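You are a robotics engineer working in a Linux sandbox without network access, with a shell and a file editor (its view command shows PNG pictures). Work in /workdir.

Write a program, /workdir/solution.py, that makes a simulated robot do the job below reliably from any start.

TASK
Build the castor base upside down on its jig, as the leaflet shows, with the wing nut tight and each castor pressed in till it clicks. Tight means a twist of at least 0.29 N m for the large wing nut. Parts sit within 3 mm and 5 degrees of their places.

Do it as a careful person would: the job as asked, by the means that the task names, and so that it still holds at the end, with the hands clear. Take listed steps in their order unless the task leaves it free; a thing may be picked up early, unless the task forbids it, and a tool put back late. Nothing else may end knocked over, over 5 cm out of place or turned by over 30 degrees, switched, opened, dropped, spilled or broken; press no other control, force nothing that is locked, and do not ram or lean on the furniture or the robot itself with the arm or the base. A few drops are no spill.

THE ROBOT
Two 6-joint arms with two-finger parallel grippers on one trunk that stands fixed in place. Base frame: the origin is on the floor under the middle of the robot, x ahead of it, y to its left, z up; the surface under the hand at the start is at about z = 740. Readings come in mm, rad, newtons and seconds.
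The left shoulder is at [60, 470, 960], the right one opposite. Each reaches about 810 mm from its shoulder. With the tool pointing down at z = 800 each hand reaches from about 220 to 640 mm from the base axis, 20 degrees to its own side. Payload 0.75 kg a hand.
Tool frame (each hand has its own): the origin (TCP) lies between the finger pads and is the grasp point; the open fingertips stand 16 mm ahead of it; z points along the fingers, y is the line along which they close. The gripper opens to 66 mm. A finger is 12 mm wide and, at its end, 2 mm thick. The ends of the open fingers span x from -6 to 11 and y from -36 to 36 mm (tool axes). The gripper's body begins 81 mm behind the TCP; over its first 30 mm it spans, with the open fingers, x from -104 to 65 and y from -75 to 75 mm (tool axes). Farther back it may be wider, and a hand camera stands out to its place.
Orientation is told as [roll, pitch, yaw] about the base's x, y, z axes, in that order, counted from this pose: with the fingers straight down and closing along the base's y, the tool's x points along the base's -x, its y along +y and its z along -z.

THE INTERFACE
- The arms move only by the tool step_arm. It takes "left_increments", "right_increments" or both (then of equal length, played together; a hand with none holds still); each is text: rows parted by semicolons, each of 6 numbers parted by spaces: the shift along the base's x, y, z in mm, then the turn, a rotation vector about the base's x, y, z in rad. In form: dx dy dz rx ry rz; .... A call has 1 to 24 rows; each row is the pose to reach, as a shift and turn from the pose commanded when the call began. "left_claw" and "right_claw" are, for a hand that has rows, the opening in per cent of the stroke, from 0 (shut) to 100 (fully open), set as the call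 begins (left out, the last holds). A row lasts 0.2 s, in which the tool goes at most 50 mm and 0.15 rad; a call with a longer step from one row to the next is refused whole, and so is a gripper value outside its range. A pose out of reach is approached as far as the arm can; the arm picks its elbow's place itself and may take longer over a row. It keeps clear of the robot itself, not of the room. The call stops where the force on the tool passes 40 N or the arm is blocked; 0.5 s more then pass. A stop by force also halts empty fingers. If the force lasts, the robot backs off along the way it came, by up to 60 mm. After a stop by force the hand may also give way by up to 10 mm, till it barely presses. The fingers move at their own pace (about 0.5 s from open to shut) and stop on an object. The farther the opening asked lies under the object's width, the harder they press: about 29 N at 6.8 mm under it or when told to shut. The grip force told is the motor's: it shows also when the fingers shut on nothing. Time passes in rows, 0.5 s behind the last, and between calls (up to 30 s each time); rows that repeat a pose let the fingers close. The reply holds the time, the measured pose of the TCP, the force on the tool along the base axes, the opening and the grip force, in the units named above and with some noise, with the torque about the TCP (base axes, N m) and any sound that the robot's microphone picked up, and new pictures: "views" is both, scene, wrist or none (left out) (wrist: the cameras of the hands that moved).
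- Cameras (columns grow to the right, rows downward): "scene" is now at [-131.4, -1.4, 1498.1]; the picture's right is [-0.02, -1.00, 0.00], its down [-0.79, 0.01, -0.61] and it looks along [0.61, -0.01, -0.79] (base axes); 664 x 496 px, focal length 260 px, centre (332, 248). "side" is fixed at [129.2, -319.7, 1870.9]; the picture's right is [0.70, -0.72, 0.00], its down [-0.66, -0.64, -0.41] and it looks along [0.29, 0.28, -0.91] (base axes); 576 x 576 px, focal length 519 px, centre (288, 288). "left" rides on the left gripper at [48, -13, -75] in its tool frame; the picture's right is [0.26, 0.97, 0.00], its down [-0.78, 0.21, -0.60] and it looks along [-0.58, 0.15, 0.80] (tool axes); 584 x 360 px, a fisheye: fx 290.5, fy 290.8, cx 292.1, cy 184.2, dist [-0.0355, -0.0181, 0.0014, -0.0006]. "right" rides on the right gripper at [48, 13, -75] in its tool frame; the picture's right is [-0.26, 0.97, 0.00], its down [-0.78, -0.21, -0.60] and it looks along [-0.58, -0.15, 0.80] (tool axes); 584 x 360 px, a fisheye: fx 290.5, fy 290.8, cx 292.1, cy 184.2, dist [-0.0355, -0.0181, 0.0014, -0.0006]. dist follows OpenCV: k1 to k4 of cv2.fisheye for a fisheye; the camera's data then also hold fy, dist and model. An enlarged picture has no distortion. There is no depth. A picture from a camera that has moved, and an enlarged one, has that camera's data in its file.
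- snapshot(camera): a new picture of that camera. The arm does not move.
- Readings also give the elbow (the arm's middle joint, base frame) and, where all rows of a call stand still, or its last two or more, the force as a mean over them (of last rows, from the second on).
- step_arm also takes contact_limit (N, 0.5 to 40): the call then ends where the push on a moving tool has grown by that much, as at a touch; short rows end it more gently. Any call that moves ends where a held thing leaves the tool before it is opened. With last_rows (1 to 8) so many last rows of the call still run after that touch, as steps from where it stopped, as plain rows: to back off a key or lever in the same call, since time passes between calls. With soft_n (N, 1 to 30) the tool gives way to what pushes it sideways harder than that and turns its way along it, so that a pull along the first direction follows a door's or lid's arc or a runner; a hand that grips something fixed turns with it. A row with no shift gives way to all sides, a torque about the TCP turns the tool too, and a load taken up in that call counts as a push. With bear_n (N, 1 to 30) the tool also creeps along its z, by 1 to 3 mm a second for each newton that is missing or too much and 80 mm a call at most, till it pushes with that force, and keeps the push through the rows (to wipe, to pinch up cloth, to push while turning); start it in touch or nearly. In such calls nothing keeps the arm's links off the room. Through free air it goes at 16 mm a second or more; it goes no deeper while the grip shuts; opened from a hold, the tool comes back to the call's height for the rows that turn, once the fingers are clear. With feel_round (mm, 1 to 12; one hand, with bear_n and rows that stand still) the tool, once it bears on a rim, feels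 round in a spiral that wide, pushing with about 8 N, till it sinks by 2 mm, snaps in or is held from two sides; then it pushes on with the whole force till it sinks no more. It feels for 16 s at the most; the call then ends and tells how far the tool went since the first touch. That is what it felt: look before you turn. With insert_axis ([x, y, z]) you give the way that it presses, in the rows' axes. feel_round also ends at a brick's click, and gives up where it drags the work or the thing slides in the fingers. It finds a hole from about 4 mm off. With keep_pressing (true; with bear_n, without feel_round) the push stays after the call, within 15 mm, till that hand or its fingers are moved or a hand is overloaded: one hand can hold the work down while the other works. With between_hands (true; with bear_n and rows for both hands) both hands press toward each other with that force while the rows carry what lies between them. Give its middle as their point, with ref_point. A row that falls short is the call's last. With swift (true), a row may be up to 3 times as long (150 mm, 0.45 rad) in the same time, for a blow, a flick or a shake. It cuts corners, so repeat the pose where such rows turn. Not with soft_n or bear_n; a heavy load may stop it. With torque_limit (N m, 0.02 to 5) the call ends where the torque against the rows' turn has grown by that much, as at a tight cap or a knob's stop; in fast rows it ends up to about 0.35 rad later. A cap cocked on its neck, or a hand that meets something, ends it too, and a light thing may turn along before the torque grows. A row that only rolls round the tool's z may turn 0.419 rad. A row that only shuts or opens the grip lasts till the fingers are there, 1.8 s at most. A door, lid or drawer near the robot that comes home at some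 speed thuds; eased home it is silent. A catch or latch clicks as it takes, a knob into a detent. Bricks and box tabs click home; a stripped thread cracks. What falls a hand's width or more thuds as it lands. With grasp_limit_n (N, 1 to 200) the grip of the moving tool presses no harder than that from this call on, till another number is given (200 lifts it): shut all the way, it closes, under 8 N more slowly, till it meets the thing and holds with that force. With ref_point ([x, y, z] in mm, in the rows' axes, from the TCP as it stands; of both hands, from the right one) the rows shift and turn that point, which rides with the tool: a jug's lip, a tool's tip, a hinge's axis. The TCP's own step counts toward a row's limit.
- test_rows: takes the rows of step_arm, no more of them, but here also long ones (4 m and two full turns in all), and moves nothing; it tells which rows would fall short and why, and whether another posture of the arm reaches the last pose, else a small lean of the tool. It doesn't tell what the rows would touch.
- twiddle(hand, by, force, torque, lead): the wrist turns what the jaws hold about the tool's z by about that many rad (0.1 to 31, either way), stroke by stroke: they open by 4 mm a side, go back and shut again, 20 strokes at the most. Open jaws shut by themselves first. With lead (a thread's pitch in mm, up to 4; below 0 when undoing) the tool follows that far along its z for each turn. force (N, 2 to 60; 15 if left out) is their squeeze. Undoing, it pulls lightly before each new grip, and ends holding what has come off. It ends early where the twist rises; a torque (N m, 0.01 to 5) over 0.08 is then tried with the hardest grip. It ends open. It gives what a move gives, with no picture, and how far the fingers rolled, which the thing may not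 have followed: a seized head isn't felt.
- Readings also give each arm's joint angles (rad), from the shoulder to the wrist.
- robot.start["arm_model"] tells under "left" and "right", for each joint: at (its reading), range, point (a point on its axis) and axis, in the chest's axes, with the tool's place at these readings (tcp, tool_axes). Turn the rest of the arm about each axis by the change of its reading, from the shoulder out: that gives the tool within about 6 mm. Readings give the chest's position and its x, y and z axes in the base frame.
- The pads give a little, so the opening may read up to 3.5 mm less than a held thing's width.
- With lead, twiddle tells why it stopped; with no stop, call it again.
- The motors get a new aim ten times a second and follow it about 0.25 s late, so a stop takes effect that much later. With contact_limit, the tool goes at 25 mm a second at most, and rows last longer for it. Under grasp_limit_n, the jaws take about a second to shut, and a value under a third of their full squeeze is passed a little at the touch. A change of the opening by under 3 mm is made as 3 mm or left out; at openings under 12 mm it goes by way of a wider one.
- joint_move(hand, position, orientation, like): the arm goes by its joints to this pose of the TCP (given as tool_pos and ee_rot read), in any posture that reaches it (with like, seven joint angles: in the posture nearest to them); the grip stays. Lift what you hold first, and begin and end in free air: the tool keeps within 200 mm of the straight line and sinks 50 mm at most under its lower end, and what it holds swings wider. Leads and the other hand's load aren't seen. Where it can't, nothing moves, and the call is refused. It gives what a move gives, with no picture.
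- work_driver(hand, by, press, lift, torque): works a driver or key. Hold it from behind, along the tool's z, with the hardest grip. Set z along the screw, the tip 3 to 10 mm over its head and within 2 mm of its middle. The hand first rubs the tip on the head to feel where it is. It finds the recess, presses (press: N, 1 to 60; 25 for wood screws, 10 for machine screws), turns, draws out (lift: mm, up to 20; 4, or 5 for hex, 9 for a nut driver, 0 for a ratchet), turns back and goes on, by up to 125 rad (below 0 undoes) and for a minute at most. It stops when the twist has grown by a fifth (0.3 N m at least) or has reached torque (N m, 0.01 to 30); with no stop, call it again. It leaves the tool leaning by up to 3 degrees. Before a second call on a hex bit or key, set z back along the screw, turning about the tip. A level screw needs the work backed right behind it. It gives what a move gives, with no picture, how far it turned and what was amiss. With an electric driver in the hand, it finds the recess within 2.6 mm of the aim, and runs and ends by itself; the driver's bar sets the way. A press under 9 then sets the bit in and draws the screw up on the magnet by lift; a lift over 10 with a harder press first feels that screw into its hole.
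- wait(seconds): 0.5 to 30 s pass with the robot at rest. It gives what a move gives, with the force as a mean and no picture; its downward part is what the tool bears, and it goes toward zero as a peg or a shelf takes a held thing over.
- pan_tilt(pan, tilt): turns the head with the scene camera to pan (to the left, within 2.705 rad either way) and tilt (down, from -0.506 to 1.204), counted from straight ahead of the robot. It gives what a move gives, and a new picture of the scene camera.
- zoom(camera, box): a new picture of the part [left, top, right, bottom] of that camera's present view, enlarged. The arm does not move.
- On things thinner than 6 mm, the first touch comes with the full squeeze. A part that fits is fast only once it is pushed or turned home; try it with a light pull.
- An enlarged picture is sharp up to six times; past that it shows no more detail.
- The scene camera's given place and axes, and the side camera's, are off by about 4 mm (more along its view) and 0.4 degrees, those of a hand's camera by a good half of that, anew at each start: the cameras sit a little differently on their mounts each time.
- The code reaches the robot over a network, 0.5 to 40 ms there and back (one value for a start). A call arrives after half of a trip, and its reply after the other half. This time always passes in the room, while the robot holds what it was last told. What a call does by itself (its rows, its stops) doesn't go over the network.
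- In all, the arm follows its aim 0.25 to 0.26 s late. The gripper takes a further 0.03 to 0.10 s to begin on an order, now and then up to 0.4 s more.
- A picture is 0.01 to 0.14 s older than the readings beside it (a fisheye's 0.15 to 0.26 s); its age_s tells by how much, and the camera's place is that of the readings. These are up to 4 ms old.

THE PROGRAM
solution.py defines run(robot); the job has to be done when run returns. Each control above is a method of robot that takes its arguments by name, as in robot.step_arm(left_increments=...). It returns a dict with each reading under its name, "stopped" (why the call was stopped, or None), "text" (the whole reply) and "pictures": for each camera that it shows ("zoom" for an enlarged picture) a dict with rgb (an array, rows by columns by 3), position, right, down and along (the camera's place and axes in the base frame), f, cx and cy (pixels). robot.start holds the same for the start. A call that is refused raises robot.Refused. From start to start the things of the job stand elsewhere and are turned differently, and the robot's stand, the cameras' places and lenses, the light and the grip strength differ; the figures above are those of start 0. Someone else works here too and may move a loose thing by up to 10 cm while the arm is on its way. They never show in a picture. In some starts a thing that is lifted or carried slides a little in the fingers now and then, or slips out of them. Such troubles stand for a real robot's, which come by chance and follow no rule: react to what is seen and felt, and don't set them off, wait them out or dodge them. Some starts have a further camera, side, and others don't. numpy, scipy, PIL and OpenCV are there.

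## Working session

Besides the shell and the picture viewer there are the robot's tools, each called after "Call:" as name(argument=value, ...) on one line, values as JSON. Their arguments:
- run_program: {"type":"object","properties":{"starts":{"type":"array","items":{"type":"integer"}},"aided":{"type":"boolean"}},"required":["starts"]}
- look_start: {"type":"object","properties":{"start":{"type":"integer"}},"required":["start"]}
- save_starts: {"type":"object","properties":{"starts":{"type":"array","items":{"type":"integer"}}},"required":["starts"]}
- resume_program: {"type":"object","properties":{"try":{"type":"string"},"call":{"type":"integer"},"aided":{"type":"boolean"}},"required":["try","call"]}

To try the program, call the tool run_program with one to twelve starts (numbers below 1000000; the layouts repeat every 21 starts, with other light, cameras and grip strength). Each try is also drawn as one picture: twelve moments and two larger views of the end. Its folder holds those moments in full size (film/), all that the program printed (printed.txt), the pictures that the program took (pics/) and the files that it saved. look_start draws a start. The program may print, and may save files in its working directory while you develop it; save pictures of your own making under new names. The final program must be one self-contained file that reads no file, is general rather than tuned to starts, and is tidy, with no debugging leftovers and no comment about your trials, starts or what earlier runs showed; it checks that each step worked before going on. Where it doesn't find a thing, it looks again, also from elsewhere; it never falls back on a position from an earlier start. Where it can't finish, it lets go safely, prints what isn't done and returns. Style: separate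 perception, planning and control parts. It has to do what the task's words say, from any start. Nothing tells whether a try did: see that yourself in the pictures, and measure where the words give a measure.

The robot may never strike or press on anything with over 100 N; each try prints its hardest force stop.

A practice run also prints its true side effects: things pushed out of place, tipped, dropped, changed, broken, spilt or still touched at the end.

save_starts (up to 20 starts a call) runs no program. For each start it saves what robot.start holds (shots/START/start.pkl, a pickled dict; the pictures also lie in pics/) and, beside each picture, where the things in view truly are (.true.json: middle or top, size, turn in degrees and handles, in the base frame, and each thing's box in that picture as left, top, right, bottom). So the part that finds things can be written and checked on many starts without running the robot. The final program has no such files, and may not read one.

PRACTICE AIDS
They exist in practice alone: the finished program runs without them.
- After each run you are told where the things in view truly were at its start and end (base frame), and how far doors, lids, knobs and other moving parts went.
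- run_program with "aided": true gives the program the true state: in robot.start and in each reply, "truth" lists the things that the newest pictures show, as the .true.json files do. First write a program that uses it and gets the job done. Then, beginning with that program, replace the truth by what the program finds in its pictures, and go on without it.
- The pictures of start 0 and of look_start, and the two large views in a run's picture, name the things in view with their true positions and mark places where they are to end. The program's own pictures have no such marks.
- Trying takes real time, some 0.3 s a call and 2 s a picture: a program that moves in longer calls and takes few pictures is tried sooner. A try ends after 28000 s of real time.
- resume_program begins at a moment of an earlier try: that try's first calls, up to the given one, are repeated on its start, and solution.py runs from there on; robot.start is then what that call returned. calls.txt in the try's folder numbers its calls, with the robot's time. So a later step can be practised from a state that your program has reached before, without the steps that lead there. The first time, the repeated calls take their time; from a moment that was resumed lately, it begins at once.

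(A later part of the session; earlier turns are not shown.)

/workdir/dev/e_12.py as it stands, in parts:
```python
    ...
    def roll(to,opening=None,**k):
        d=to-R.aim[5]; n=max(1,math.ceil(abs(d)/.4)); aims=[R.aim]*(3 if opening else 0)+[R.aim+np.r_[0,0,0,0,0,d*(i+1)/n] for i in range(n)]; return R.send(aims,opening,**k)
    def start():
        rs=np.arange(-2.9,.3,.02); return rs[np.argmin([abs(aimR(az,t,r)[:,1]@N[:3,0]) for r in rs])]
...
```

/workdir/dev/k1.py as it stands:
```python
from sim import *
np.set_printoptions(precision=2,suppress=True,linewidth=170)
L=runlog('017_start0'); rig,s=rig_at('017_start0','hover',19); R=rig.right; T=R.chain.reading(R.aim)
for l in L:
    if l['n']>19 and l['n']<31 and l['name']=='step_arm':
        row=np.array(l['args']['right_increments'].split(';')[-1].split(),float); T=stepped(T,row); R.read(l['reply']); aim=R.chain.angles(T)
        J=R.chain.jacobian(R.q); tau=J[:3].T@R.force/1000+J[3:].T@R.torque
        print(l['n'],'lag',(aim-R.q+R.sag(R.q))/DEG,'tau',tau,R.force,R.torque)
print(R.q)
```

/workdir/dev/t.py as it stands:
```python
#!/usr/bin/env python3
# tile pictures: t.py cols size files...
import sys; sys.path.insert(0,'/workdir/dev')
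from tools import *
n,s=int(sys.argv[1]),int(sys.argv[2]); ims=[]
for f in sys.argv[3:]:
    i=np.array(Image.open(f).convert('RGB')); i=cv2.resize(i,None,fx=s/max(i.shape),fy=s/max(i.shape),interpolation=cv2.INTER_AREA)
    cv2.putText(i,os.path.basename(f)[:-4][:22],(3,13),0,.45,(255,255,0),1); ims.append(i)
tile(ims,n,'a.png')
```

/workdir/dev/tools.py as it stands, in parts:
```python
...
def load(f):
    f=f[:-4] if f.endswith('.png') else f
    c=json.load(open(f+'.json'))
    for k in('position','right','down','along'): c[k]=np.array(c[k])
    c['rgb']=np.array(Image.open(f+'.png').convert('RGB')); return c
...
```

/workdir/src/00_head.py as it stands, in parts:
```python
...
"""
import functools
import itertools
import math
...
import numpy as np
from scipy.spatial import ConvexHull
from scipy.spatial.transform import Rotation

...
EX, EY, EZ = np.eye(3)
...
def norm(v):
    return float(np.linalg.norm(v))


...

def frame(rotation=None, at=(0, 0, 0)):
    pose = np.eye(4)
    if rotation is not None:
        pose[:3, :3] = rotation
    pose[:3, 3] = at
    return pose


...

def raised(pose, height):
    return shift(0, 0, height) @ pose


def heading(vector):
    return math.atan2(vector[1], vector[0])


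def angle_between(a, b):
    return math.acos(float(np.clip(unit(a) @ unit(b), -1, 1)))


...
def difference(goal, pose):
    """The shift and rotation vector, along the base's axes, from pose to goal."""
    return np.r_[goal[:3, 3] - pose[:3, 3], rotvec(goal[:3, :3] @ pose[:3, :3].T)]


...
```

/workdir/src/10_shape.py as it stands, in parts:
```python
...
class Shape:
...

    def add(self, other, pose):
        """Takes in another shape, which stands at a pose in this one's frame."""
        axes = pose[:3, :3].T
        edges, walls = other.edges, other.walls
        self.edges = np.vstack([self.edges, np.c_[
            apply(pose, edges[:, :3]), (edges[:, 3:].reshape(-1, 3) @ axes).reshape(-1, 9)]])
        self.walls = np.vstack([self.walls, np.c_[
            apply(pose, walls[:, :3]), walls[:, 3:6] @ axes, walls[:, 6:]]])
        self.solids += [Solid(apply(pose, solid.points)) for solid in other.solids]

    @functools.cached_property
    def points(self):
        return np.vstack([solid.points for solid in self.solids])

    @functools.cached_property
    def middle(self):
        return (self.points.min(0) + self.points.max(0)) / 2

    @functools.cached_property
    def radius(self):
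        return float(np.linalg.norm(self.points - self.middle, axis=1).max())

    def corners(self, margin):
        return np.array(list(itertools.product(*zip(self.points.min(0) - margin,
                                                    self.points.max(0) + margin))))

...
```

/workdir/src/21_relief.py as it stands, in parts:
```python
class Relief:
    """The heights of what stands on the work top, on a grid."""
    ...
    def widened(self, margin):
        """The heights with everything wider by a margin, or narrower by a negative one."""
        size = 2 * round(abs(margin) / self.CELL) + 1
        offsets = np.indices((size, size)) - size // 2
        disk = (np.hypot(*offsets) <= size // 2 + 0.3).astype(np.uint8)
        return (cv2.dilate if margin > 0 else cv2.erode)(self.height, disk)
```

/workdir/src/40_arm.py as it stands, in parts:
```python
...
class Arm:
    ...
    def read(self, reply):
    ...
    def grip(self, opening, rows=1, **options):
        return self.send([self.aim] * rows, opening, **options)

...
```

```bash
cd /workdir; python3 dev/t.py 2 800 viz/d0.png viz/d8.png viz/d11.png viz/d14.png; python3 - <<'E'
import pickle,numpy as np
np.set_printoptions(precision=0,suppress=True,linewidth=200)
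for n in range(20):
    s=pickle.load(open(f'dev/scene{n}.pkl','rb')); 
    print(n,'hub',s['hub'][:2,3],' '.join(f"{k}:"+' '.join('%d,%d'%tuple(p[:2,3]) for nm,p in s['things'] if nm==full) for k,full in(('L','leg'),('D','clamp disc'),('N','wing nut'),('B','bush'),('C','castor'))))
E
```

```text
0 hub [500.  15.] L:334,379 449,390 402,236 645,361 511,373 D:671,-269 N:292,-379 B:485,-227 279,-313 358,-166 598,-14 295,-123 C:528,-268 652,-334 278,-169 608,-458 456,-533
1 hub [500. -85.] L:387,299 294,334 678,220 445,234 532,260 D:626,-338 N:542,-629 B:661,-114 542,-491 656,-467 398,-108 334,-462 C:281,-514 658,-293 634,-586 435,-619 367,-555
2 hub [495. -35.] L:437,368 685,322 336,357 367,193 514,345 D:698,-330 N:297,-230 B:616,-97 554,-517 451,-157 268,-370 673,-425 C:700,-240 607,-511 641,-346 507,-278 381,-541
3 hub [550. -35.] L:340,250 437,300 502,278 562,323 672,298 D:732,-326 N:375,-548 B:471,-368 314,-177 396,-242 474,-278 448,-527 C:420,-76 442,-412 562,-558 674,-388 327,-244
4 hub [550. -35.] L:425,286 495,361 340,215 579,408 725,319 D:683,-311 N:335,-572 B:614,-177 443,-125 559,-166 573,-420 398,-7 C:360,-424 714,-354 347,-371 681,-511 702,-411
5 hub [558.  15.] L:353,242 438,397 623,354 513,337 716,305 D:772,-290 N:590,-247 B:317,-207 722,-390 363,-136 479,-331 322,-355 C:337,-461 631,-502 445,-476 500,-227 637,-239
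6 hub [508.  15.] L:287,212 673,295 451,320 334,413 547,403 D:673,-250 N:282,-240 B:715,-170 543,-265 567,-114 485,-360 468,-243 C:554,-467 314,-444 675,-355 480,-514 373,-211
7 hub [500. -85.] L:386,215 458,234 292,348 665,255 513,273 D:725,-480 N:661,-326 B:264,-178 585,-294 510,-242 272,-472 339,-578 C:574,-405 779,-441 396,-554 505,-351 710,-518
8 hub [500.  15.] L:433,363 503,388 367,424 625,299 695,317 D:656,-200 N:439,-242 B:640,-357 592,-69 545,-245 584,-490 423,-468 C:317,-294 477,-363 510,-497 355,-479 644,-504
9 hub [500.  15.] L:311,379 624,239 438,428 401,226 366,406 D:663,-197 N:546,-207 B:690,-365 474,-375 470,-290 345,-2 271,-194 C:381,-192 302,-366 577,-514 640,-455 436,-484
10 hub [498. -85.] L:316,123 327,324 534,275 717,234 438,268 D:645,-322 N:478,-462 B:748,-431 454,-304 309,-286 651,-499 445,-585 C:603,-469 384,-578 507,-335 678,-424 726,-520
11 hub [ 498. -135.] L:397,80 333,276 695,269 443,232 538,239 D:729,-462 N:381,-618 B:514,-665 349,-171 501,-269 662,-287 493,-610 C:627,-385 392,-407 554,-449 622,-507 748,-425
12 hub [500. -85.] L:379,271 688,281 514,276 318,208 436,250 D:665,-350 N:547,-474 B:355,-269 620,-137 442,-213 399,-586 476,-346 C:579,-340 394,-335 653,-572 706,-477 461,-480
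13 hub [556.  15.] L:504,343 330,245 413,321 578,382 704,370 D:718,-296 N:429,-173 B:729,-469 598,-237 682,-512 330,-330 337,-175 C:521,-75 744,-375 625,-523 451,-493 699,-334
14 hub [495. -85.] L:337,299 669,299 374,132 425,298 493,295 D:663,-411 N:340,-567 B:294,-400 493,-204 393,-354 268,-469 359,-59 C:572,-401 738,-453 349,-279 489,-316 780,-568
15 hub [500.  15.] L:555,347 428,424 339,237 309,499 677,289 D:656,-202 N:338,-366 B:310,-492 576,-87 459,-365 486,108 265,-207 C:587,-206 696,-374 280,-95 693,-447 425,-476
16 hub [500. -35.] L:382,312 312,422 443,342 671,282 505,363 D:677,-376 N:660,-198 B:556,-153 458,-182 574,-539 636,-245 371,-59 C:284,-214 282,-331 386,-510 408,-293 635,-380
17 hub [500. -85.] L:344,131 316,367 385,270 507,288 646,256 D:698,-399 N:633,-276 B:605,-177 402,-475 279,-419 505,-374 458,-315 C:674,-589 358,-296 664,-467 738,-425 485,-582
18 hub [550. -35.] L:392,400 350,191 494,299 594,295 736,337 D:745,-326 N:344,-148 B:726,-458 624,-312 658,-383 437,-328 653,-528 C:349,-433 293,-215 586,-549 754,-378 407,-547
19 hub [500.  15.] L:447,314 359,306 292,294 635,251 545,365 D:656,-261 N:540,-222 B:384,-366 283,-309 267,-29 380,-66 404,-513 C:331,-193 629,-507 712,-409 272,-406 432,-347
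```

View /workdir/viz/a.png

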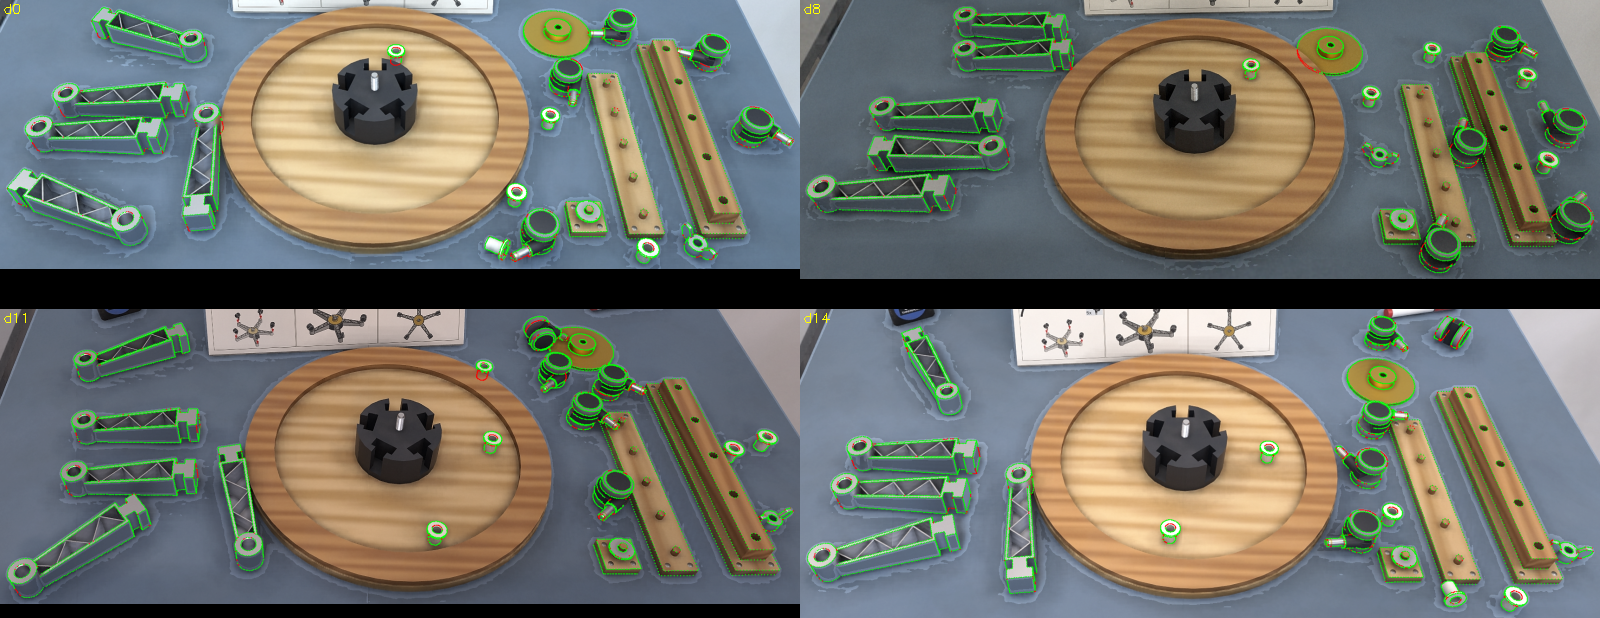

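```bash
cd /workdir; cat dev/e_4.py | head -30; cd dev; python3 k1.py; cat ../runs/017_start0/notes.txt | tail -32 | cut -c1-220
```

```text
def main(robot):
    rig,s=load_state(robot,'/workdir/runs/011_start0/st_nuton_43.pkl'); L,R=rig.arms; H=s['hub']; R.lose_aim(); R.aim=R.q-R.sag(R.q)
    az=heading(H[:3,3]-R.chain.shoulder); t=22*DEG; A=aimR(az,t); c=H[:3,3]
    N=H@shift(0,0,87.5)@turn(EZ,-101*DEG); TIP=np.array([3.8,0,16.2])
    def tip(a,z,r=20): return frame(A,c+[r*math.cos(a),r*math.sin(a),z]-A@TIP)
    def look(name):
        nonlocal N,H
        R.line(raised(back(frame(A,c+[0,0,125]-A@TIP),10),0),opening=66); v=R.picture(corners(Body(raised(H,62),None,DISC),20))
        h=observe(v,HUB,H,level_spread(H,1.5,1,.004,.05),covers=[(DISC,raised(H,62))],widths=(5,3,2,1.3,1,1)); H=h.pose
        d=observe(v,DISC,raised(H,62),level_spread(H,1,1,.004,.001),covers=[(NUT,N)],widths=(3,2,1.3,1,1))
        best=max((observe(v,NUT,N@turn(EZ,a),level_spread(N,1,3,.02,.2),widths=(8,5,3,2,1.3,1,1)) for a in np.arange(8)*math.pi/8),key=lambda b:b.support); N=best.pose; snap(name,v,[h,d,best])
        note(name,best.support,'nut on disc',(inverse(d.pose)@N)[:3,3],'lean',N[:2,2]*57,'yaw',heading(N[:,0])/DEG%180,'hub',heading(H[:,0])/DEG,h.support)
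    look('n0'); z=87.5
    for k in range(5):
        a0=heading(N[:,0])+math.pi/2; z=N[2,3]-740
        R.line(tip(a0,z+32),opening=0); R.line(tip(a0,z+13),pace=10); note('in',R.opening,difference(tip(a0,z+13),R.pose)*U,R.force)
        for part in range(2 if k<2 else 1):
            n=8 if k<2 else 24; step=math.pi/8 if k<2 else math.pi/6
            R.trace([tip(a0-step*(i+1),z+13) for i in range(n)],free=False); a0-=step*n; note('stir',R.stopped,difference(tip(a0,z+13),R.pose)*U,R.force)
        R.line(tip(a0+.3,z+13)); R.line(tip(a0+.3,z+35)); look('n%d'%(k+1)); save_state(rig,'stir',hub=H,nut=N)
20 lag [ 0.07  0.46  0.26  0.2  -0.27 -0.49] tau [-0.5  -0.39 -0.12  0.08  0.17  0.07] [ 0.8 -0.8  1. ] [0.04 0.13 0.02]
22 lag [-0.12  0.48  0.32  0.25 -0.17 -0.29] tau [-0.08 -0.43 -0.41 -0.05  0.14  0.03] [0.4 0.3 0.8] [ 0.03  0.01 -0.01]
24 lag [ 0.03  0.6  -0.13 -0.36  0.04 -0.01] tau [-0.36 -0.58  0.33  0.14  0.19  0.02] [-0.6 -2.2  2. ] [-0.01  0.13  0.03]
26 lag [-0.36  1.17  0.5  -0.04 -0.69  0.56] tau [ 0.88 -4.73 -1.28 -0.29  1.15 -0.08] [-5.1 -3.4 12.3] [-0.23  0.11 -0.09]
28 lag [-0.12  1.91  0.3  -0.29 -0.92  1.37] tau [ 0.57 -6.74 -0.32 -0.07  2.13 -0.19] [-8.9 -9.7 18.6] [-0.27 -0.06 -0.08]
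30 lag [-0.23  0.41 -0.07  0.21 -0.45 -0.66] tau [ 0.54 -2.01  0.75  0.23  0.58  0.04] [-5.5 -4.9  6.2] [-0.03 -0.06 -0.17]
[ 1.17  0.44  2.21 -2.11  0.7   2.68]
[10 149s] lift 44.20 [ 1.  -0.2 -1.9]
[11 149s] castor_held 0.78 242 [ 0.03 -0.18 -0.11  0.07  0.35  0.34] [0.05 0.09 0.06 0.19 0.15 0.3 ]
[11 149s] (np.float64(-0.8066745312256686), np.float64(2.0943951023931953), array([ 1.16,  0.41,  2.2 , -2.01,  0.62,  2.58]))
[14 155s] c_h2 0.76 [ 0.05 -0.11 -0.07  0.08  0.07  0.25]
[14 155s]  leg 0.80 [ 0.45 -0.05 -0.77 -0.19 -0.09 -0.51] [0.35 0.1  0.25 0.15 0.16 0.07]
[14 155s]  bush 0.70 [ -0.15  -0.52 -24.41  -0.05   0.06  -0.  ] tip [-0.35  1.53 19.61]
[16 157s] at [ -0.47   0.28  26.78  -0.02  -0.44 -95.28] [ 0.  -0.7  2.1]
[17 157s] hover 0.76 [-0.05  0.06 -0.   -0.06 -0.16 -0.41]
[17 157s]  leg 0.78 [ 0.16  0.14  0.22 -0.03 -0.08  0.17] [0.28 0.1  0.25 0.14 0.16 0.08]
[17 157s]  bush 0.70 [  0.51  -0.79 -24.12  -0.01   0.1   -0.  ] tip [-0.17  0.02  5.31]
[19 159s] state hover
[20 160s] down 17.30 False [  0.22   2.3   15.36  -0.06  -0.33 -96.13] [ 0.8 -0.8  1. ] ["right joints allow a turn about the tool's z of: [0.524, -5.585]", 'stops so far: 1, the hardest at 44 N']
[21 160s] d17 0.76 [ 0.02 -0.08 -0.09 -0.02  0.16  0.35]
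[21 160s]  leg 0.77 [-0.06 -1.06  0.32  0.06 -0.06  0.71] [0.24 0.09 0.23 0.13 0.14 0.08]
[21 160s]  bush 0.68 [  0.62  -0.29 -24.44  -0.     0.03  -0.  ] tip [-0.51  0.53 -6.24]
[22 161s] down 10.30 False [  0.72   0.39   7.81   0.21  -0.65 -96.38] [0.4 0.3 0.8] ["right joints allow a turn about the tool's z of: [0.524, -2.443]", 'stops so far: 1, the hardest at 44 N']
[23 161s] d10 0.77 [-0.01  0.01  0.01  0.02  0.03  0.04]
[23 161s]  leg 0.75 [ 0.06  0.04  0.05  0.06  0.01 -0.12] [0.22 0.09 0.24 0.13 0.14 0.09]
[23 161s]  bush 0.69 [  1.05  -0.02 -24.54  -0.02   0.04  -0.  ] tip [  0.99   0.42 -13.49]
[24 163s] down 2 False [ -1.9    0.28   2.42  -0.29  -0.55 -96.75] [-0.6 -2.2  2. ] ["right joints allow a turn about the tool's z of: [0.349, -5.585]", 'stops so far: 1, the hardest at 44 N']
[25 163s] d2 0.75 [-0.07 -0.    0.04  0.02  0.1  -0.02]
[25 163s]  leg 0.73 [ 0.62  0.23  0.   -0.07  0.1  -0.1 ] [0.18 0.11 0.26 0.13 0.15 0.09]
[25 163s]  bush 0.68 [  0.04  -0.09 -24.67  -0.03  -0.    -0.  ] tip [ -1.15   0.14 -18.99]
[26 164s] down -5 False [ -2.61  -0.32   0.89  -0.57   0.82 -96.06] [-5.1 -3.4 12.3] ["right joints allow a turn about the tool's z of: [0.349, -2.094]", 'stops so far: 1, the hardest at 44 N']
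[27 164s] d-5 0.78 [-0.05  0.78  0.07  1.57 -0.05 -0.27]
[27 164s]  leg 0.73 [ 0.02  0.5  -0.34 -0.02  0.07 -0.19] [0.17 0.1  0.26 0.13 0.14 0.09]
[27 164s]  bush 0.69 [ -0.18  -0.17 -24.73  -0.04  -0.03  -0.  ] tip [ -1.24   0.25 -20.09]
[28 166s] down -12 False [ -3.51   0.27  -0.47  -0.83   1.57 -95.71] [-8.9 -9.7 18.6] ["right joints allow a turn about the tool's z of: [0.349, -1.92]", 'heard: snap', 'stops so far: 1, the hardest at 44 N']
[29 166s] d-12 0.74 [-0.33  2.48  0.81  4.2  -0.21 -1.41]
[29 166s]  leg 0.72 [ 0.15 -0.09  0.15 -0.09 -0.1  -0.03] [0.16 0.1  0.23 0.12 0.13 0.08]
[29 166s]  bush 0.68 [  0.15   0.26 -25.03  -0.05  -0.05   0.  ] tip [  0.07   0.21 -21.11]
[34 171s] state stands
```

```bash
cd /workdir; cat dev/e_5.py | head -14; cat dev/e_2.py | tail -12; cat dev/truth.py; python3 - <<'E'
import json
t=json.load(open('/workdir/shots/0/pics/000_scene.true.json')) if __import__('os').path.exists('/workdir/shots/0/pics/000_scene.true.json') else None
print(str(t)[:1500])
E
ls shots/0 shots/0/pics
```

```text
def main(robot):
    rig,s=load_state(robot,'/workdir/runs/011_start0/st_nuton_43.pkl'); L,R=rig.arms; H=s['hub']; R.lose_aim()
    az=heading(H[:3,3]-R.chain.shoulder); c=H[:3,3]; TIP=np.array([0,0,16.2])
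    t=next(t for t in np.arange(0,40)*DEG if all(R.chain.solve(frame(aimR(az,t),c+[0,0,z]-aimR(az,t)@TIP),.05) is not None for z in(88,125))); note('tilt',t/DEG)
    N=H@shift(0,0,87.5)@turn(EZ,-101*DEG)
    def tip(roll,z): A=aimR(az,t,roll); return frame(A,c+[0,0,z]-aimR(az,t)@TIP)
    def look(name):
        nonlocal N,H
        v=R.picture(corners(Body(raised(H,62),None,DISC),20))
        h=observe(v,HUB,H,level_spread(H,1.5,1,.004,.3),covers=[(DISC,raised(H,62))],widths=(8,5,3,2,1.3,1,1)); H=h.pose
        d=observe(v,DISC,raised(H,62),level_spread(H,1,1,.004,.001),covers=[(NUT,N)],widths=(3,2,1.3,1,1))
        best=max((observe(v,NUT,N@turn(EZ,a),level_spread(N,1,3,.02,.2),widths=(8,5,3,2,1.3,1,1)) for a in np.arange(8)*math.pi/8),key=lambda b:b.support); N=best.pose; snap(name,v,[h,d,best])
        note(name,best.support,'nut on disc',(inverse(d.pose)@N)[:3,3],'lean',N[:2,2]*57,'yaw',heading(N[:,0])/DEG%180,'hub',heading(H[:,0])/DEG,h.support)
    def roll(to,**k):
            R.line(goal(z),pace=4,free=False); note('down',z,R.stopped,untwist(inverse(H)@R.pose@held)*U,R.force)
        R.picture(); headzoom(rig,scene,apply(H,[0,0,80]),1560)
        return held
    held=pick(R,DISC,shift(np.array([670,-269,740])+o),aimR(18*DEG,t),[0,0,12],58,'disc',lift=110)
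    put(DISC,held,'disc',(84,72,58),58); R.grip(58,3); R.line(raised(R.pose,60)); R.picture(); cov.append((DISC,raised(H,62))); save_state(rig,'disc',hub=H)
    W=shift(np.array([330,-250,740])+o)
    held=pick(R,WASHER,raised(W,WASHER_REST),aimR(39*DEG,t),[0,0,1.5],48,'washer',covers=[(STAND,W)],lift=100)
    put(WASHER,held,'washer',(86,81),48); R.grip(48,3); R.line(raised(R.pose,60)); R.picture(); cov.append((WASHER,raised(H,78))); save_state(rig,'washer',hub=H)
    held=pick(R,NUT,frame(rot(EZ*.495),[291,-375,740]),aimR(.495,t),[0,0,9],44,'nut',spin=.1,lift=100)
    held=put(NUT,held,'nut',(88,84,80),44); save_state(rig,'nuton',hub=H,held=held)
    held=look_held(R,NUT,held,'nut_h3',[.7,.4,.7,.04,.06,.04])
    R.grip(44,3); R.line(raised(R.pose,40)); p=R.picture(corners(Body(raised(H,80),None,NUT))); headzoom(rig,scene,apply(H,[0,0,80]),1560)
import json,glob,numpy as np
def truth(n):
    t=json.load(open(glob.glob(f'/workdir/shots/{n}/**/*scene*.true.json',recursive=True)[0]))['things']
    return t
if __name__=='__main__':
  print(truth(0)[0]); print(truth(0)[-1])
{'time_s': 0.0, 'things': [{'name': 'stool leg', 'centre': [405.0, 237.0, 760.0], 'size': [178.0, 36.0, 40.0], 'yaw': 5.0, 'tilt': 0, 'foot_top_z': [740.0, 780.0], 'box': [251, 235, 265, 282]}, {'name': 'castor bush', 'centre': [279.0, -311.0, 752.0], 'size': [25.0, 25.0, 25.0], 'yaw': 180.0, 'tilt': 0, 'foot_top_z': [740.0, 765.0], 'box': [419, 282, 428, 291]}, {'name': 'stool leg', 'centre': [338.0, 379.0, 760.0], 'size': [178.0, 36.0, 40.0], 'yaw': -111.0, 'tilt': 0, 'foot_top_z': [740.0, 780.0], 'box': [185, 260, 239, 288]}, {'name': 'castor bush', 'centre': [358.0, -165.0, 752.0], 'size': [25.0, 25.0, 25.0], 'yaw': -89.0, 'tilt': 0, 'foot_top_z': [740.0, 765.0], 'box': [372, 263, 379, 272]}, {'name':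 'stool leg', 'centre': [452.0, 390.0, 760.0], 'size': [178.0, 36.0, 40.0], 'yaw': 89.0, 'tilt': 0, 'foot_top_z': [740.0, 780.0], 'box': [191, 240, 245, 254]}, {'name': 'castor bush', 'centre': [290.0, -134.0, 750.0], 'size': [25.0, 25.0, 25.0], 'yaw': -36.0, 'tilt': 78, 'foot_top_z': [732.0, 767.0], 'box': [364, 283, 373, 291]}, {'name': 'stool leg', 'centre': [514.0, 373.0, 760.0], 'size': [178.0, 36.0, 40.0], 'yaw': 90.0, 'tilt': 0, 'foot_top_z': [740.0, 780.0], 'box': [201, 227, 253, 241]}, {'name': 'castor bush', 'centre': [597.0, -15.0, 764.0], 'size': [25.0, 25.0, 25.0], 'yaw': 129.0, 'tilt': 0, 'foot_top_z': [752.0, 777.0]}, {'name': 'stool leg', 'centre': [646.0, 360.0, 760.0], 'size': [178.0, 36.0, 40.0], 'yaw': -109.0, 'tilt': 0, 'foot_top_z': [740.0, 780.0], 'box'
shots/0:
pics
start.pkl

shots/0/pics:
000_left.json
000_left.png
000_left.true.json
000_right.json
000_right.png
000_right.true.json
000_scene.json
000_scene.png
000_scene.true.json
000_side.json
000_side.png
000_side.true.json
```

View /workdir/start0/pics/000_scene.png

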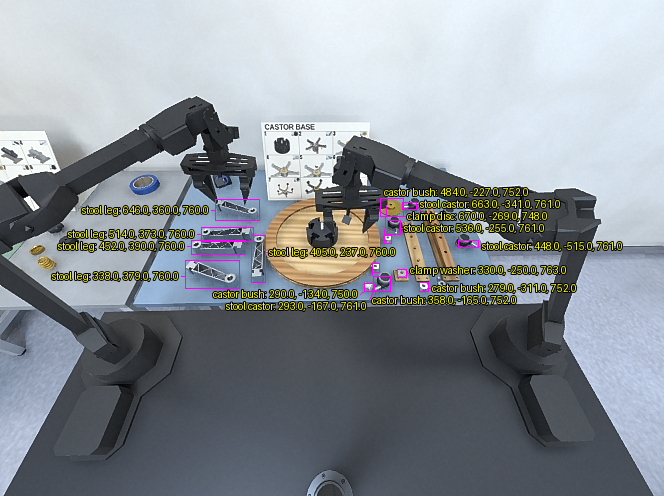

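```bash
cd /workdir; grep -n "165" dev/e_*.py | cut -c1-420; sed -n 1,12p dev/e_7.py | cut -c1-330
```

```text
dev/e_7.py:6:        p=apply(shift(c)@turn(EZ,a),[165,side,z]); A=aimR(heading(p-L.chain.shoulder),15*DEG); return frame(A,p-A@TIP)
dev/e_7.py:9:    B=shift(np.array([358,-165,740])+o); az=heading(B[:3,3]-R.chain.shoulder)
def main(robot):
    rig,s=load_state(robot,'/workdir/runs/009_start0/st_leg1_56.pkl'); L,R=rig.arms; H=s['hub']; o=np.array([-3.6,3.3,0]); c=H[:3,3]
    for a in rig.arms: a.sync(); note(a.synced)
    scene=rig.call('pan_tilt',pan=0,tilt=.85)['pictures']['scene']; TIP=np.array([3.8,0,16.2])
    def tip(a,z,side=-21): 
        p=apply(shift(c)@turn(EZ,a),[165,side,z]); A=aimR(heading(p-L.chain.shoulder),15*DEG); return frame(A,p-A@TIP)
    a0=heading(H[:,0])+144*DEG; go(L,tip(a0,110,-32),opening=0); L.line(tip(a0,36,-32)); L.trace([tip(a0+a,36) for a in np.linspace(0,72,15)*DEG],free=False); note('pushed',difference(tip(a0+72*DEG,36),L.pose)*U,L.force)
    L.trace([tip(a0+70*DEG,40),tip(a0+69*DEG,70),tip(a0+69*DEG,110)]); park(L); H=H@turn(EZ,72*DEG); leg=H@turn(EZ,144*DEG)@shift(LEG_SEAT,0,22)
    B=shift(np.array([358,-165,740])+o); az=heading(B[:3,3]-R.chain.shoulder)
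    held=pick(R,BUSH,B,aimR(az,0),[0,0,23.5],42,'bush')
    goal=lambda z:level_goal(R,held,aimR(az,0),apply(leg,[SOCKET,0,SOCKET_TOP+z]))
    go(R,goal(50)); R.line(goal(25)); v=R.picture(); b=observe(v,LEG,leg,level_spread(leg,3,1,.004,.03),covers=[(BUSH,R.pose@held)],reach=10); snap('socket',v,[b]); note('leg',b.support,b.seen,difference(b.pose,leg)*U,np.sqrt(np.diag(b.covariance))*U); leg=b.pose
```

```bash
cd /workdir; cp -r src /tmp/src_old; python3 - <<'E'
import re
s=open('src/00_head.py').read()
a=s.index('def frame('); b=s.index('def raised(')
s=s[:a]+'''def frame(rotation=np.eye(3), at=(0, 0, 0)):
    """A pose, or a stack of poses for a stack of rotations or places."""
    pose = np.zeros(np.broadcast_shapes(np.shape(rotation)[:-2], np.shape(at)[:-1]) + (4, 4))
    pose[..., :3, :3], pose[..., :3, 3], pose[..., 3, 3] = rotation, at, 1
    return pose


def shift(*xyz):
    return frame(at=xyz[0] if len(xyz) == 1 else xyz)


def turn(axis, angle):
    """The turn about an axis by an angle, or a stack of turns for an array of angles."""
    cross, angle = np.cross(np.eye(3), axis), np.asarray(angle)[..., None, None]
    return frame(np.eye(3) + np.sin(angle) * cross + (1 - np.cos(angle)) * (cross @ cross))


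def inverse(pose):
    axes = np.swapaxes(pose[..., :3, :3], -1, -2)
    return frame(axes, -(axes @ pose[..., :3, 3:])[..., 0])


def apply(pose, points):
    """Points as they lie at a pose, or at each of a stack of poses."""
    turned = np.asarray(points, float) @ np.swapaxes(pose[..., :3, :3], -1, -2)
    return turned + (pose[..., None, :3, 3] if turned.ndim >= pose.ndim > 2 else pose[..., :3, 3])


def turned_about(pose, point, axis, angle):
    """The pose, turned about an axis through a point; both are given in the base frame."""
    return shift(point) @ turn(axis, angle) @ shift(-np.asarray(point)) @ pose


'''+s[b:]
s=s.replace('import functools\n','import dataclasses\nimport functools\n').replace('from scipy.spatial import ConvexHull\n','from scipy.spatial import ConvexHull, KDTree\n')
s=s.replace('''def heading(vector):''','''def lean(pose):
    """The angle between a pose's z and the vertical."""
    return angle_between(pose[:3, 2], EZ)


def heading(vector):''')
open('src/00_head.py','w').write(s)
s=open('src/10_shape.py').read()
a=s.index('    def add(self, other, pose):'); b=s.index('    @functools.cached_property\n    def points')
s=s[:a]+s[b:]
s=s.replace('''    @functools.cached_property
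    def middle(self):''','''    @functools.cached_property
    def cloud(self):
        """Some two hundred points all over it."""
        points = np.r_[self.points, self.edges[:, :3]]
        return points[::1 + len(points) // 200]

    @functools.cached_property
    def middle(self):''')
open('src/10_shape.py','w').write(s)
E
cat > src/30_kin.py <<'E'


# ======================================================================================
# Planning
# ======================================================================================

class Chain:
    """The kinematics of one arm: waist, shoulder, elbow, forearm roll, wrist pitch and roll.

    Joint angles are always the ones that the motors read; offsets and base say how the arm truly
    stands. The wrist is kept bent to one side, since the arm gets stuck where it is straight.
    Most methods take stacks of angles or poses as well.
    """

    UPPER, FORE, HAND = np.array([59.55, 0.0, 300.0]), 300.0, 199.75
    JOINTS = [0, 1, 3, 4, 5, 6]             # the readings have a seventh, unused, joint
    AXES = np.array([EZ, EY, EY, EZ, EY, EZ])
    CROSS = np.cross(np.eye(3), AXES[:, None])
    SPARE = np.array([0.05, 0.05, 0.25, 0.3, 0.05, 0.12])       # what a plan leaves of each range

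    def __init__(self, model, chest):
        self.shoulder = np.array(chest, float).round() + model["point"][1]
        self.outward = np.sign(self.shoulder[1])
        self.signs = np.where(self.AXES[:, 2] > 0, model["axis"][0][2], 1.0)
        self.low, self.high = np.array(model["range"])[self.JOINTS].T + [[0.06], [-0.06]]
        self.low[2], self.low[4] = 0.3, 0.25
        self.offsets, self.base = np.zeros(6), np.eye(4)

    def links(self, q):
        """The rotation after each joint, and the places of the elbow, the wrist and the TCP."""
        angles = (q * self.signs)[..., None, None]
        own = np.eye(3) + np.sin(angles) * self.CROSS + (1 - np.cos(angles)) * (self.CROSS @ self.CROSS)
        turns = list(itertools.accumulate(np.moveaxis(own, -3, 0), np.matmul))
        elbow = self.shoulder + turns[1] @ self.UPPER
        wrist = elbow + turns[2][..., 2] * self.FORE
        return turns, elbow, wrist, wrist + turns[5][..., 2] * self.HAND

    def reading(self, q):
        """The pose that the robot reads at these joint angles."""
        turns, _, _, tcp = self.links(q)
        return frame(turns[5], tcp)

    def forward(self, q):
        """The true pose at these joint angles."""
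        return self.base @ self.reading(q + self.offsets)

    def jacobian(self, q):
        turns, elbow, wrist, tcp = self.links(q)
        axes = np.einsum("jab,jb->ja", np.array(turns), self.AXES) * self.signs[:, None]
        return np.c_[np.cross(axes, tcp - np.array([self.shoulder] * 2 + [elbow] + [wrist] * 3)), axes].T

    def angles(self, reading):
        """The joint angles, elbow up, at which the robot reads a pose; stretched if it is too far."""
        wrist = reading[..., :3, 3] - reading[..., :3, 2] * self.HAND - self.shoulder
        (x, y, z), upper = np.moveaxis(wrist, -1, 0), norm(self.UPPER)
        cosine = (x * x + y * y + z * z - upper ** 2 - self.FORE ** 2) / (2 * upper * self.FORE)
        bend, crank = np.arccos(np.clip(cosine, -1, 1)), math.atan2(self.UPPER[0], self.UPPER[2])
        waist = np.arctan2(y, x)
        slope = np.arctan2(np.hypot(x, y), z) - np.arctan2(np.sin(bend), upper / self.FORE + np.cos(bend))
        rest = turn(EY, -slope - bend) @ turn(EZ, -waist) @ reading
        return self.signs * np.stack([
            waist, slope - crank, bend + crank, np.arctan2(rest[..., 1, 2], rest[..., 0, 2]),
            np.arccos(np.clip(rest[..., 2, 2], -1, 1)), np.arctan2(rest[..., 2, 1], -rest[..., 2, 0])], -1)

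    def solve(self, pose):
        """The joint angles for a true pose, whether they are within the ranges or not."""
        return self.angles(inverse(self.base) @ pose) - self.offsets

    def allows(self, q, spare=0.0):
        return ((q > self.low + spare) & (q < self.high - spare)).all(-1)

    def strain(self, q):
        """How ill a posture suits fine work: stretched, twisted or near the end of a range."""
        room = np.minimum(q - self.low, self.high - q)
        cost = ((np.maximum(0.9 - q[..., 2], 0) / 0.2) ** 2 + (q[..., 3] / 2.2) ** 2
                + (np.maximum(0.7 - q[..., 4], 0) / 0.3) ** 2
                + ((np.maximum(0.25 - room[..., 4:], 0) / 0.2) ** 2).sum(-1))
        return np.where(self.allows(q, self.SPARE), cost, np.inf)
E
cat > src/31_space.py <<'E'


PAD = np.array([3.8, 0.0, 12.0])        # where the fingers bear on a thing, in the tool's frame
TIP = np.array([3.8, 0.0, 16.2])


def box_points(xs, ys, zs):
    """Points on the faces of a box."""
    grid = np.array(list(itertools.product(
        *(np.linspace(low, high, 2 + (high - low) // 20) for low, high in (xs, ys, zs)))))
    return grid[((grid == grid.min(0)) | (grid == grid.max(0))).any(1)]


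FINGER_POINTS = np.array([
    (x, y, TIP[2] - back) for back in (0, 3, 6, 10, 15, 21, 28, 36, 46, 61, 78)
    for x in np.linspace(-1.5 - 0.35 * min(back, 61), 9 + 0.3 * min(back, 61), 3 + back // 20)
    for y in (0.1 * min(back, 61), min(2 + 0.39 * back, 23))])
PALM_POINTS = np.vstack([           # of the right hand: its rail, its two cameras and its wrist
    box_points((-28, 28), (-80, 80), (-112, -75)), box_points((39, 69), (-1, 29), (-98, -67)),
    box_points((-110, -57), (-27, 27), (-138, -92)), box_points((-42, 42), (-42, 42), (-240, -170))[::2]])


def hand_points(chain, *openings):
    """Points all over a hand, in the tool's frame, with the fingers at each of some openings."""
    fingers = [(FINGER_POINTS + EY * opening / 2) * [1, side, 1] for opening in openings for side in (1, -1)]
    return np.vstack([PALM_POINTS * [1, -chain.outward, 1], *fingers])


def look_pose(tool):
    """Where the hand's camera has a good view of what the tool is to grip."""
    return tool @ shift(10, 0, -65)


class Space:
    """The free room over the work top. What is free at a pose is free all the way up from it."""

    PRICES = {0: 4.0, 2: 2.0, 4: 0.8, 8: 0.25, 12: 0.0}     # of a hand with so many mm round it
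    MARGIN, GAP = 12, 20                                    # beside and under a hand on its way
    DETOURS = sorted(itertools.product(np.arange(0, 0.9, 0.04), (0, 0.2, 0.45, 0.7)),
                     key=lambda detour: detour[0] + 0.3 * detour[1])

    def __init__(self, scene, without=()):
        self.relief = Relief([body for body in scene.movable() if body not in without], scene.ground)
        self.maps = {}

    def heights(self, margin):
        if margin not in self.maps:
            self.maps[margin] = self.relief.widened(margin)
        return self.maps[margin]

    def clearance(self, poses, points):
        """How high some points, at each pose, are over whatever is near them."""
        world = apply(poses, points)
        return (world[..., 2] - self.heights(self.MARGIN)[Relief.cells(world)]).min(-1)

    def crowding(self, poses, points):
        """The price of each pose for the narrowness round some points; infinite where they hit."""
        prices = np.full(len(poses), np.inf)
        for first in range(0, len(poses), 1000):
            world = apply(poses[first:first + 1000], points)
            cells = np.ravel_multi_index(Relief.cells(world), Relief.SIZE)
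            for margin, price in self.PRICES.items():
                room = (world[..., 2] - self.heights(margin).take(cells)).min(1)
                prices[first:first + 1000][room > margin / 4] = price
        return prices

    def rate(self, chain, tools, openings, widths):
        """The cost of gripping or letting go at each of some tool poses, coming from above."""
        steep = -tools[:, 2, 2]
        costs = np.where((steep > 0.45) & (abs(tools[:, 2, 1]) < 0.3), 1 - steep, np.inf)
        able = np.flatnonzero(np.isfinite(costs))
        q = chain.solve(tools[able])
        costs[able] += chain.strain(q)
        for other in (raised(tools[able], 70), look_pose(tools[able])):
            near = chain.solve(other)
            costs[able[~chain.allows(near, 0.04) | (abs(near - q).max(1) > 0.8)]] = np.inf
        jaws = np.broadcast_to(np.c_[openings, widths], (len(tools), 2))
        for pair in np.unique(jaws[np.isfinite(costs)], axis=0):
            able = np.isfinite(costs) & (jaws == pair).all(1)
            costs[able] += self.crowding(tools[able], hand_points(chain, *pair))
        return costs

    def above(self, pose, points):
        """The pose, raised till the points are well clear of everything."""
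        return raised(pose, float(np.clip(self.GAP - self.clearance(pose, points), 0, 110)))

    def climb(self, chain, q, points):
        """The joint angles on the way up from q, as far as is needed and within reach."""
        pose, path = chain.forward(q), [q]
        rise = self.above(pose, points)[2, 3] - pose[2, 3]
        for height in np.linspace(0, rise, 1 + math.ceil((rise - 2) / 28))[1:]:
            higher = chain.solve(raised(pose, height))
            if not chain.allows(higher) or abs(higher - path[-1]).max() > 0.6:
                break
            path.append(higher)
        return path

    def route(self, chain, start, end, points):
        """Joint angles from start to end: up, across as low as is safe, and down; or None."""
        up, down = self.climb(chain, start, points), self.climb(chain, end, points)
        ends = np.array([up[-1], down[-1]])
        least = min(self.GAP - 6, self.clearance(chain.forward(ends), points).min() - 2)
        for lift, fold in self.DETOURS:
            path = self.arch(chain, *ends, np.array([0, -lift, fold, 0, 0, 0]))
            if (chain.allows(path[1:-1], -0.05).all()
                    and self.clearance(chain.forward(path), points).min() > max(least, 0)):
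                return [*up[1:], *path[3::3], *down[-2::-1]]
        return None

    @staticmethod
    def arch(chain, start, end, bulge):
        """Joint angles from start to end, with a bulge between: three for each row of a move."""
        def sampled(count):
            share = np.linspace(0, 1, count + 1)[:, None]
            return start + (end - start) * share + bulge * np.minimum(4 * np.minimum(share, 1 - share), 1)
        coarse = sampled(8)
        poses = chain.reading(coarse)
        steps = np.array([difference(a, b) for a, b in zip(poses[1:], poses)])
        rows = max(np.linalg.norm(steps[:, :3], axis=1).max() / 40, abs(np.diff(coarse, axis=0)).max() / 0.22,
                   np.linalg.norm(steps[:, 3:], axis=1).max() / 0.125) * 8
        return sampled(3 * max(1, math.ceil(rows)))
E
python3 - <<'E'
import pickle,numpy as np
s=pickle.load(open('/workdir/shots/0/start.pkl','rb'))
print(s['arm_model']['left']['range'],s['arm_model']['right']['range'], s.keys())
import sys; sys.path.insert(0,'/workdir/dev')
L=pickle.load(open('/workdir/runs/017_start0/log.pkl','rb'))
print({l['name']:[k for k in l['reply'] if not k.startswith(('left','right'))]+['left_tool_pos' in l['reply']] for l in L if 'reply' in l})
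print([(l['reply'].get('heard')) for l in L if 'reply' in l and l['reply'].get('heard')])
E
```

```text
[[-3.05433, 3.05433], [-1.81514, 1.22173], [0.0, 0.0], [0.03491, 3.10669], [-3.05433, 3.05433], [-1.8326, 2.19911], [-3.05433, 3.05433]] [[-3.05433, 3.05433], [-1.81514, 1.22173], [0.0, 0.0], [0.03491, 3.10669], [-3.05433, 3.05433], [-1.8326, 2.19911], [-3.05433, 3.05433]] dict_keys(['stopped', 'text', 't', 'left_tool_pos', 'left_ee_rot', 'left_ft_force', 'left_torque', 'left_grip_width', 'left_finger_force', 'left_joint angles', 'left_elbow', 'right_tool_pos', 'right_ee_rot', 'right_ft_force', 'right_torque', 'right_grip_width', 'right_finger_force', 'right_joint angles', 'right_elbow', 'chest position', 'chest axes', 'head pan, tilt', 'pictures', 'arm_model'])
{'joint_move': ['stopped', 'text', 't', 'chest position', 'chest axes', 'head pan, tilt', 'stops so far', 'pictures', True], 'pan_tilt': ['stopped', 'text', 't', 'chest position', 'chest axes', 'head pan, tilt', 'stops so far', 'pictures', True], 'step_arm': ['stopped', 'text', 't', 'chest position', 'chest axes', 'head pan, tilt', 'stops so far', 'pictures', True], 'zoom': ['stopped', 'text', '6.00 times; it has an f, cx and cy of its own', 'pictures', False]}
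['snap']
```

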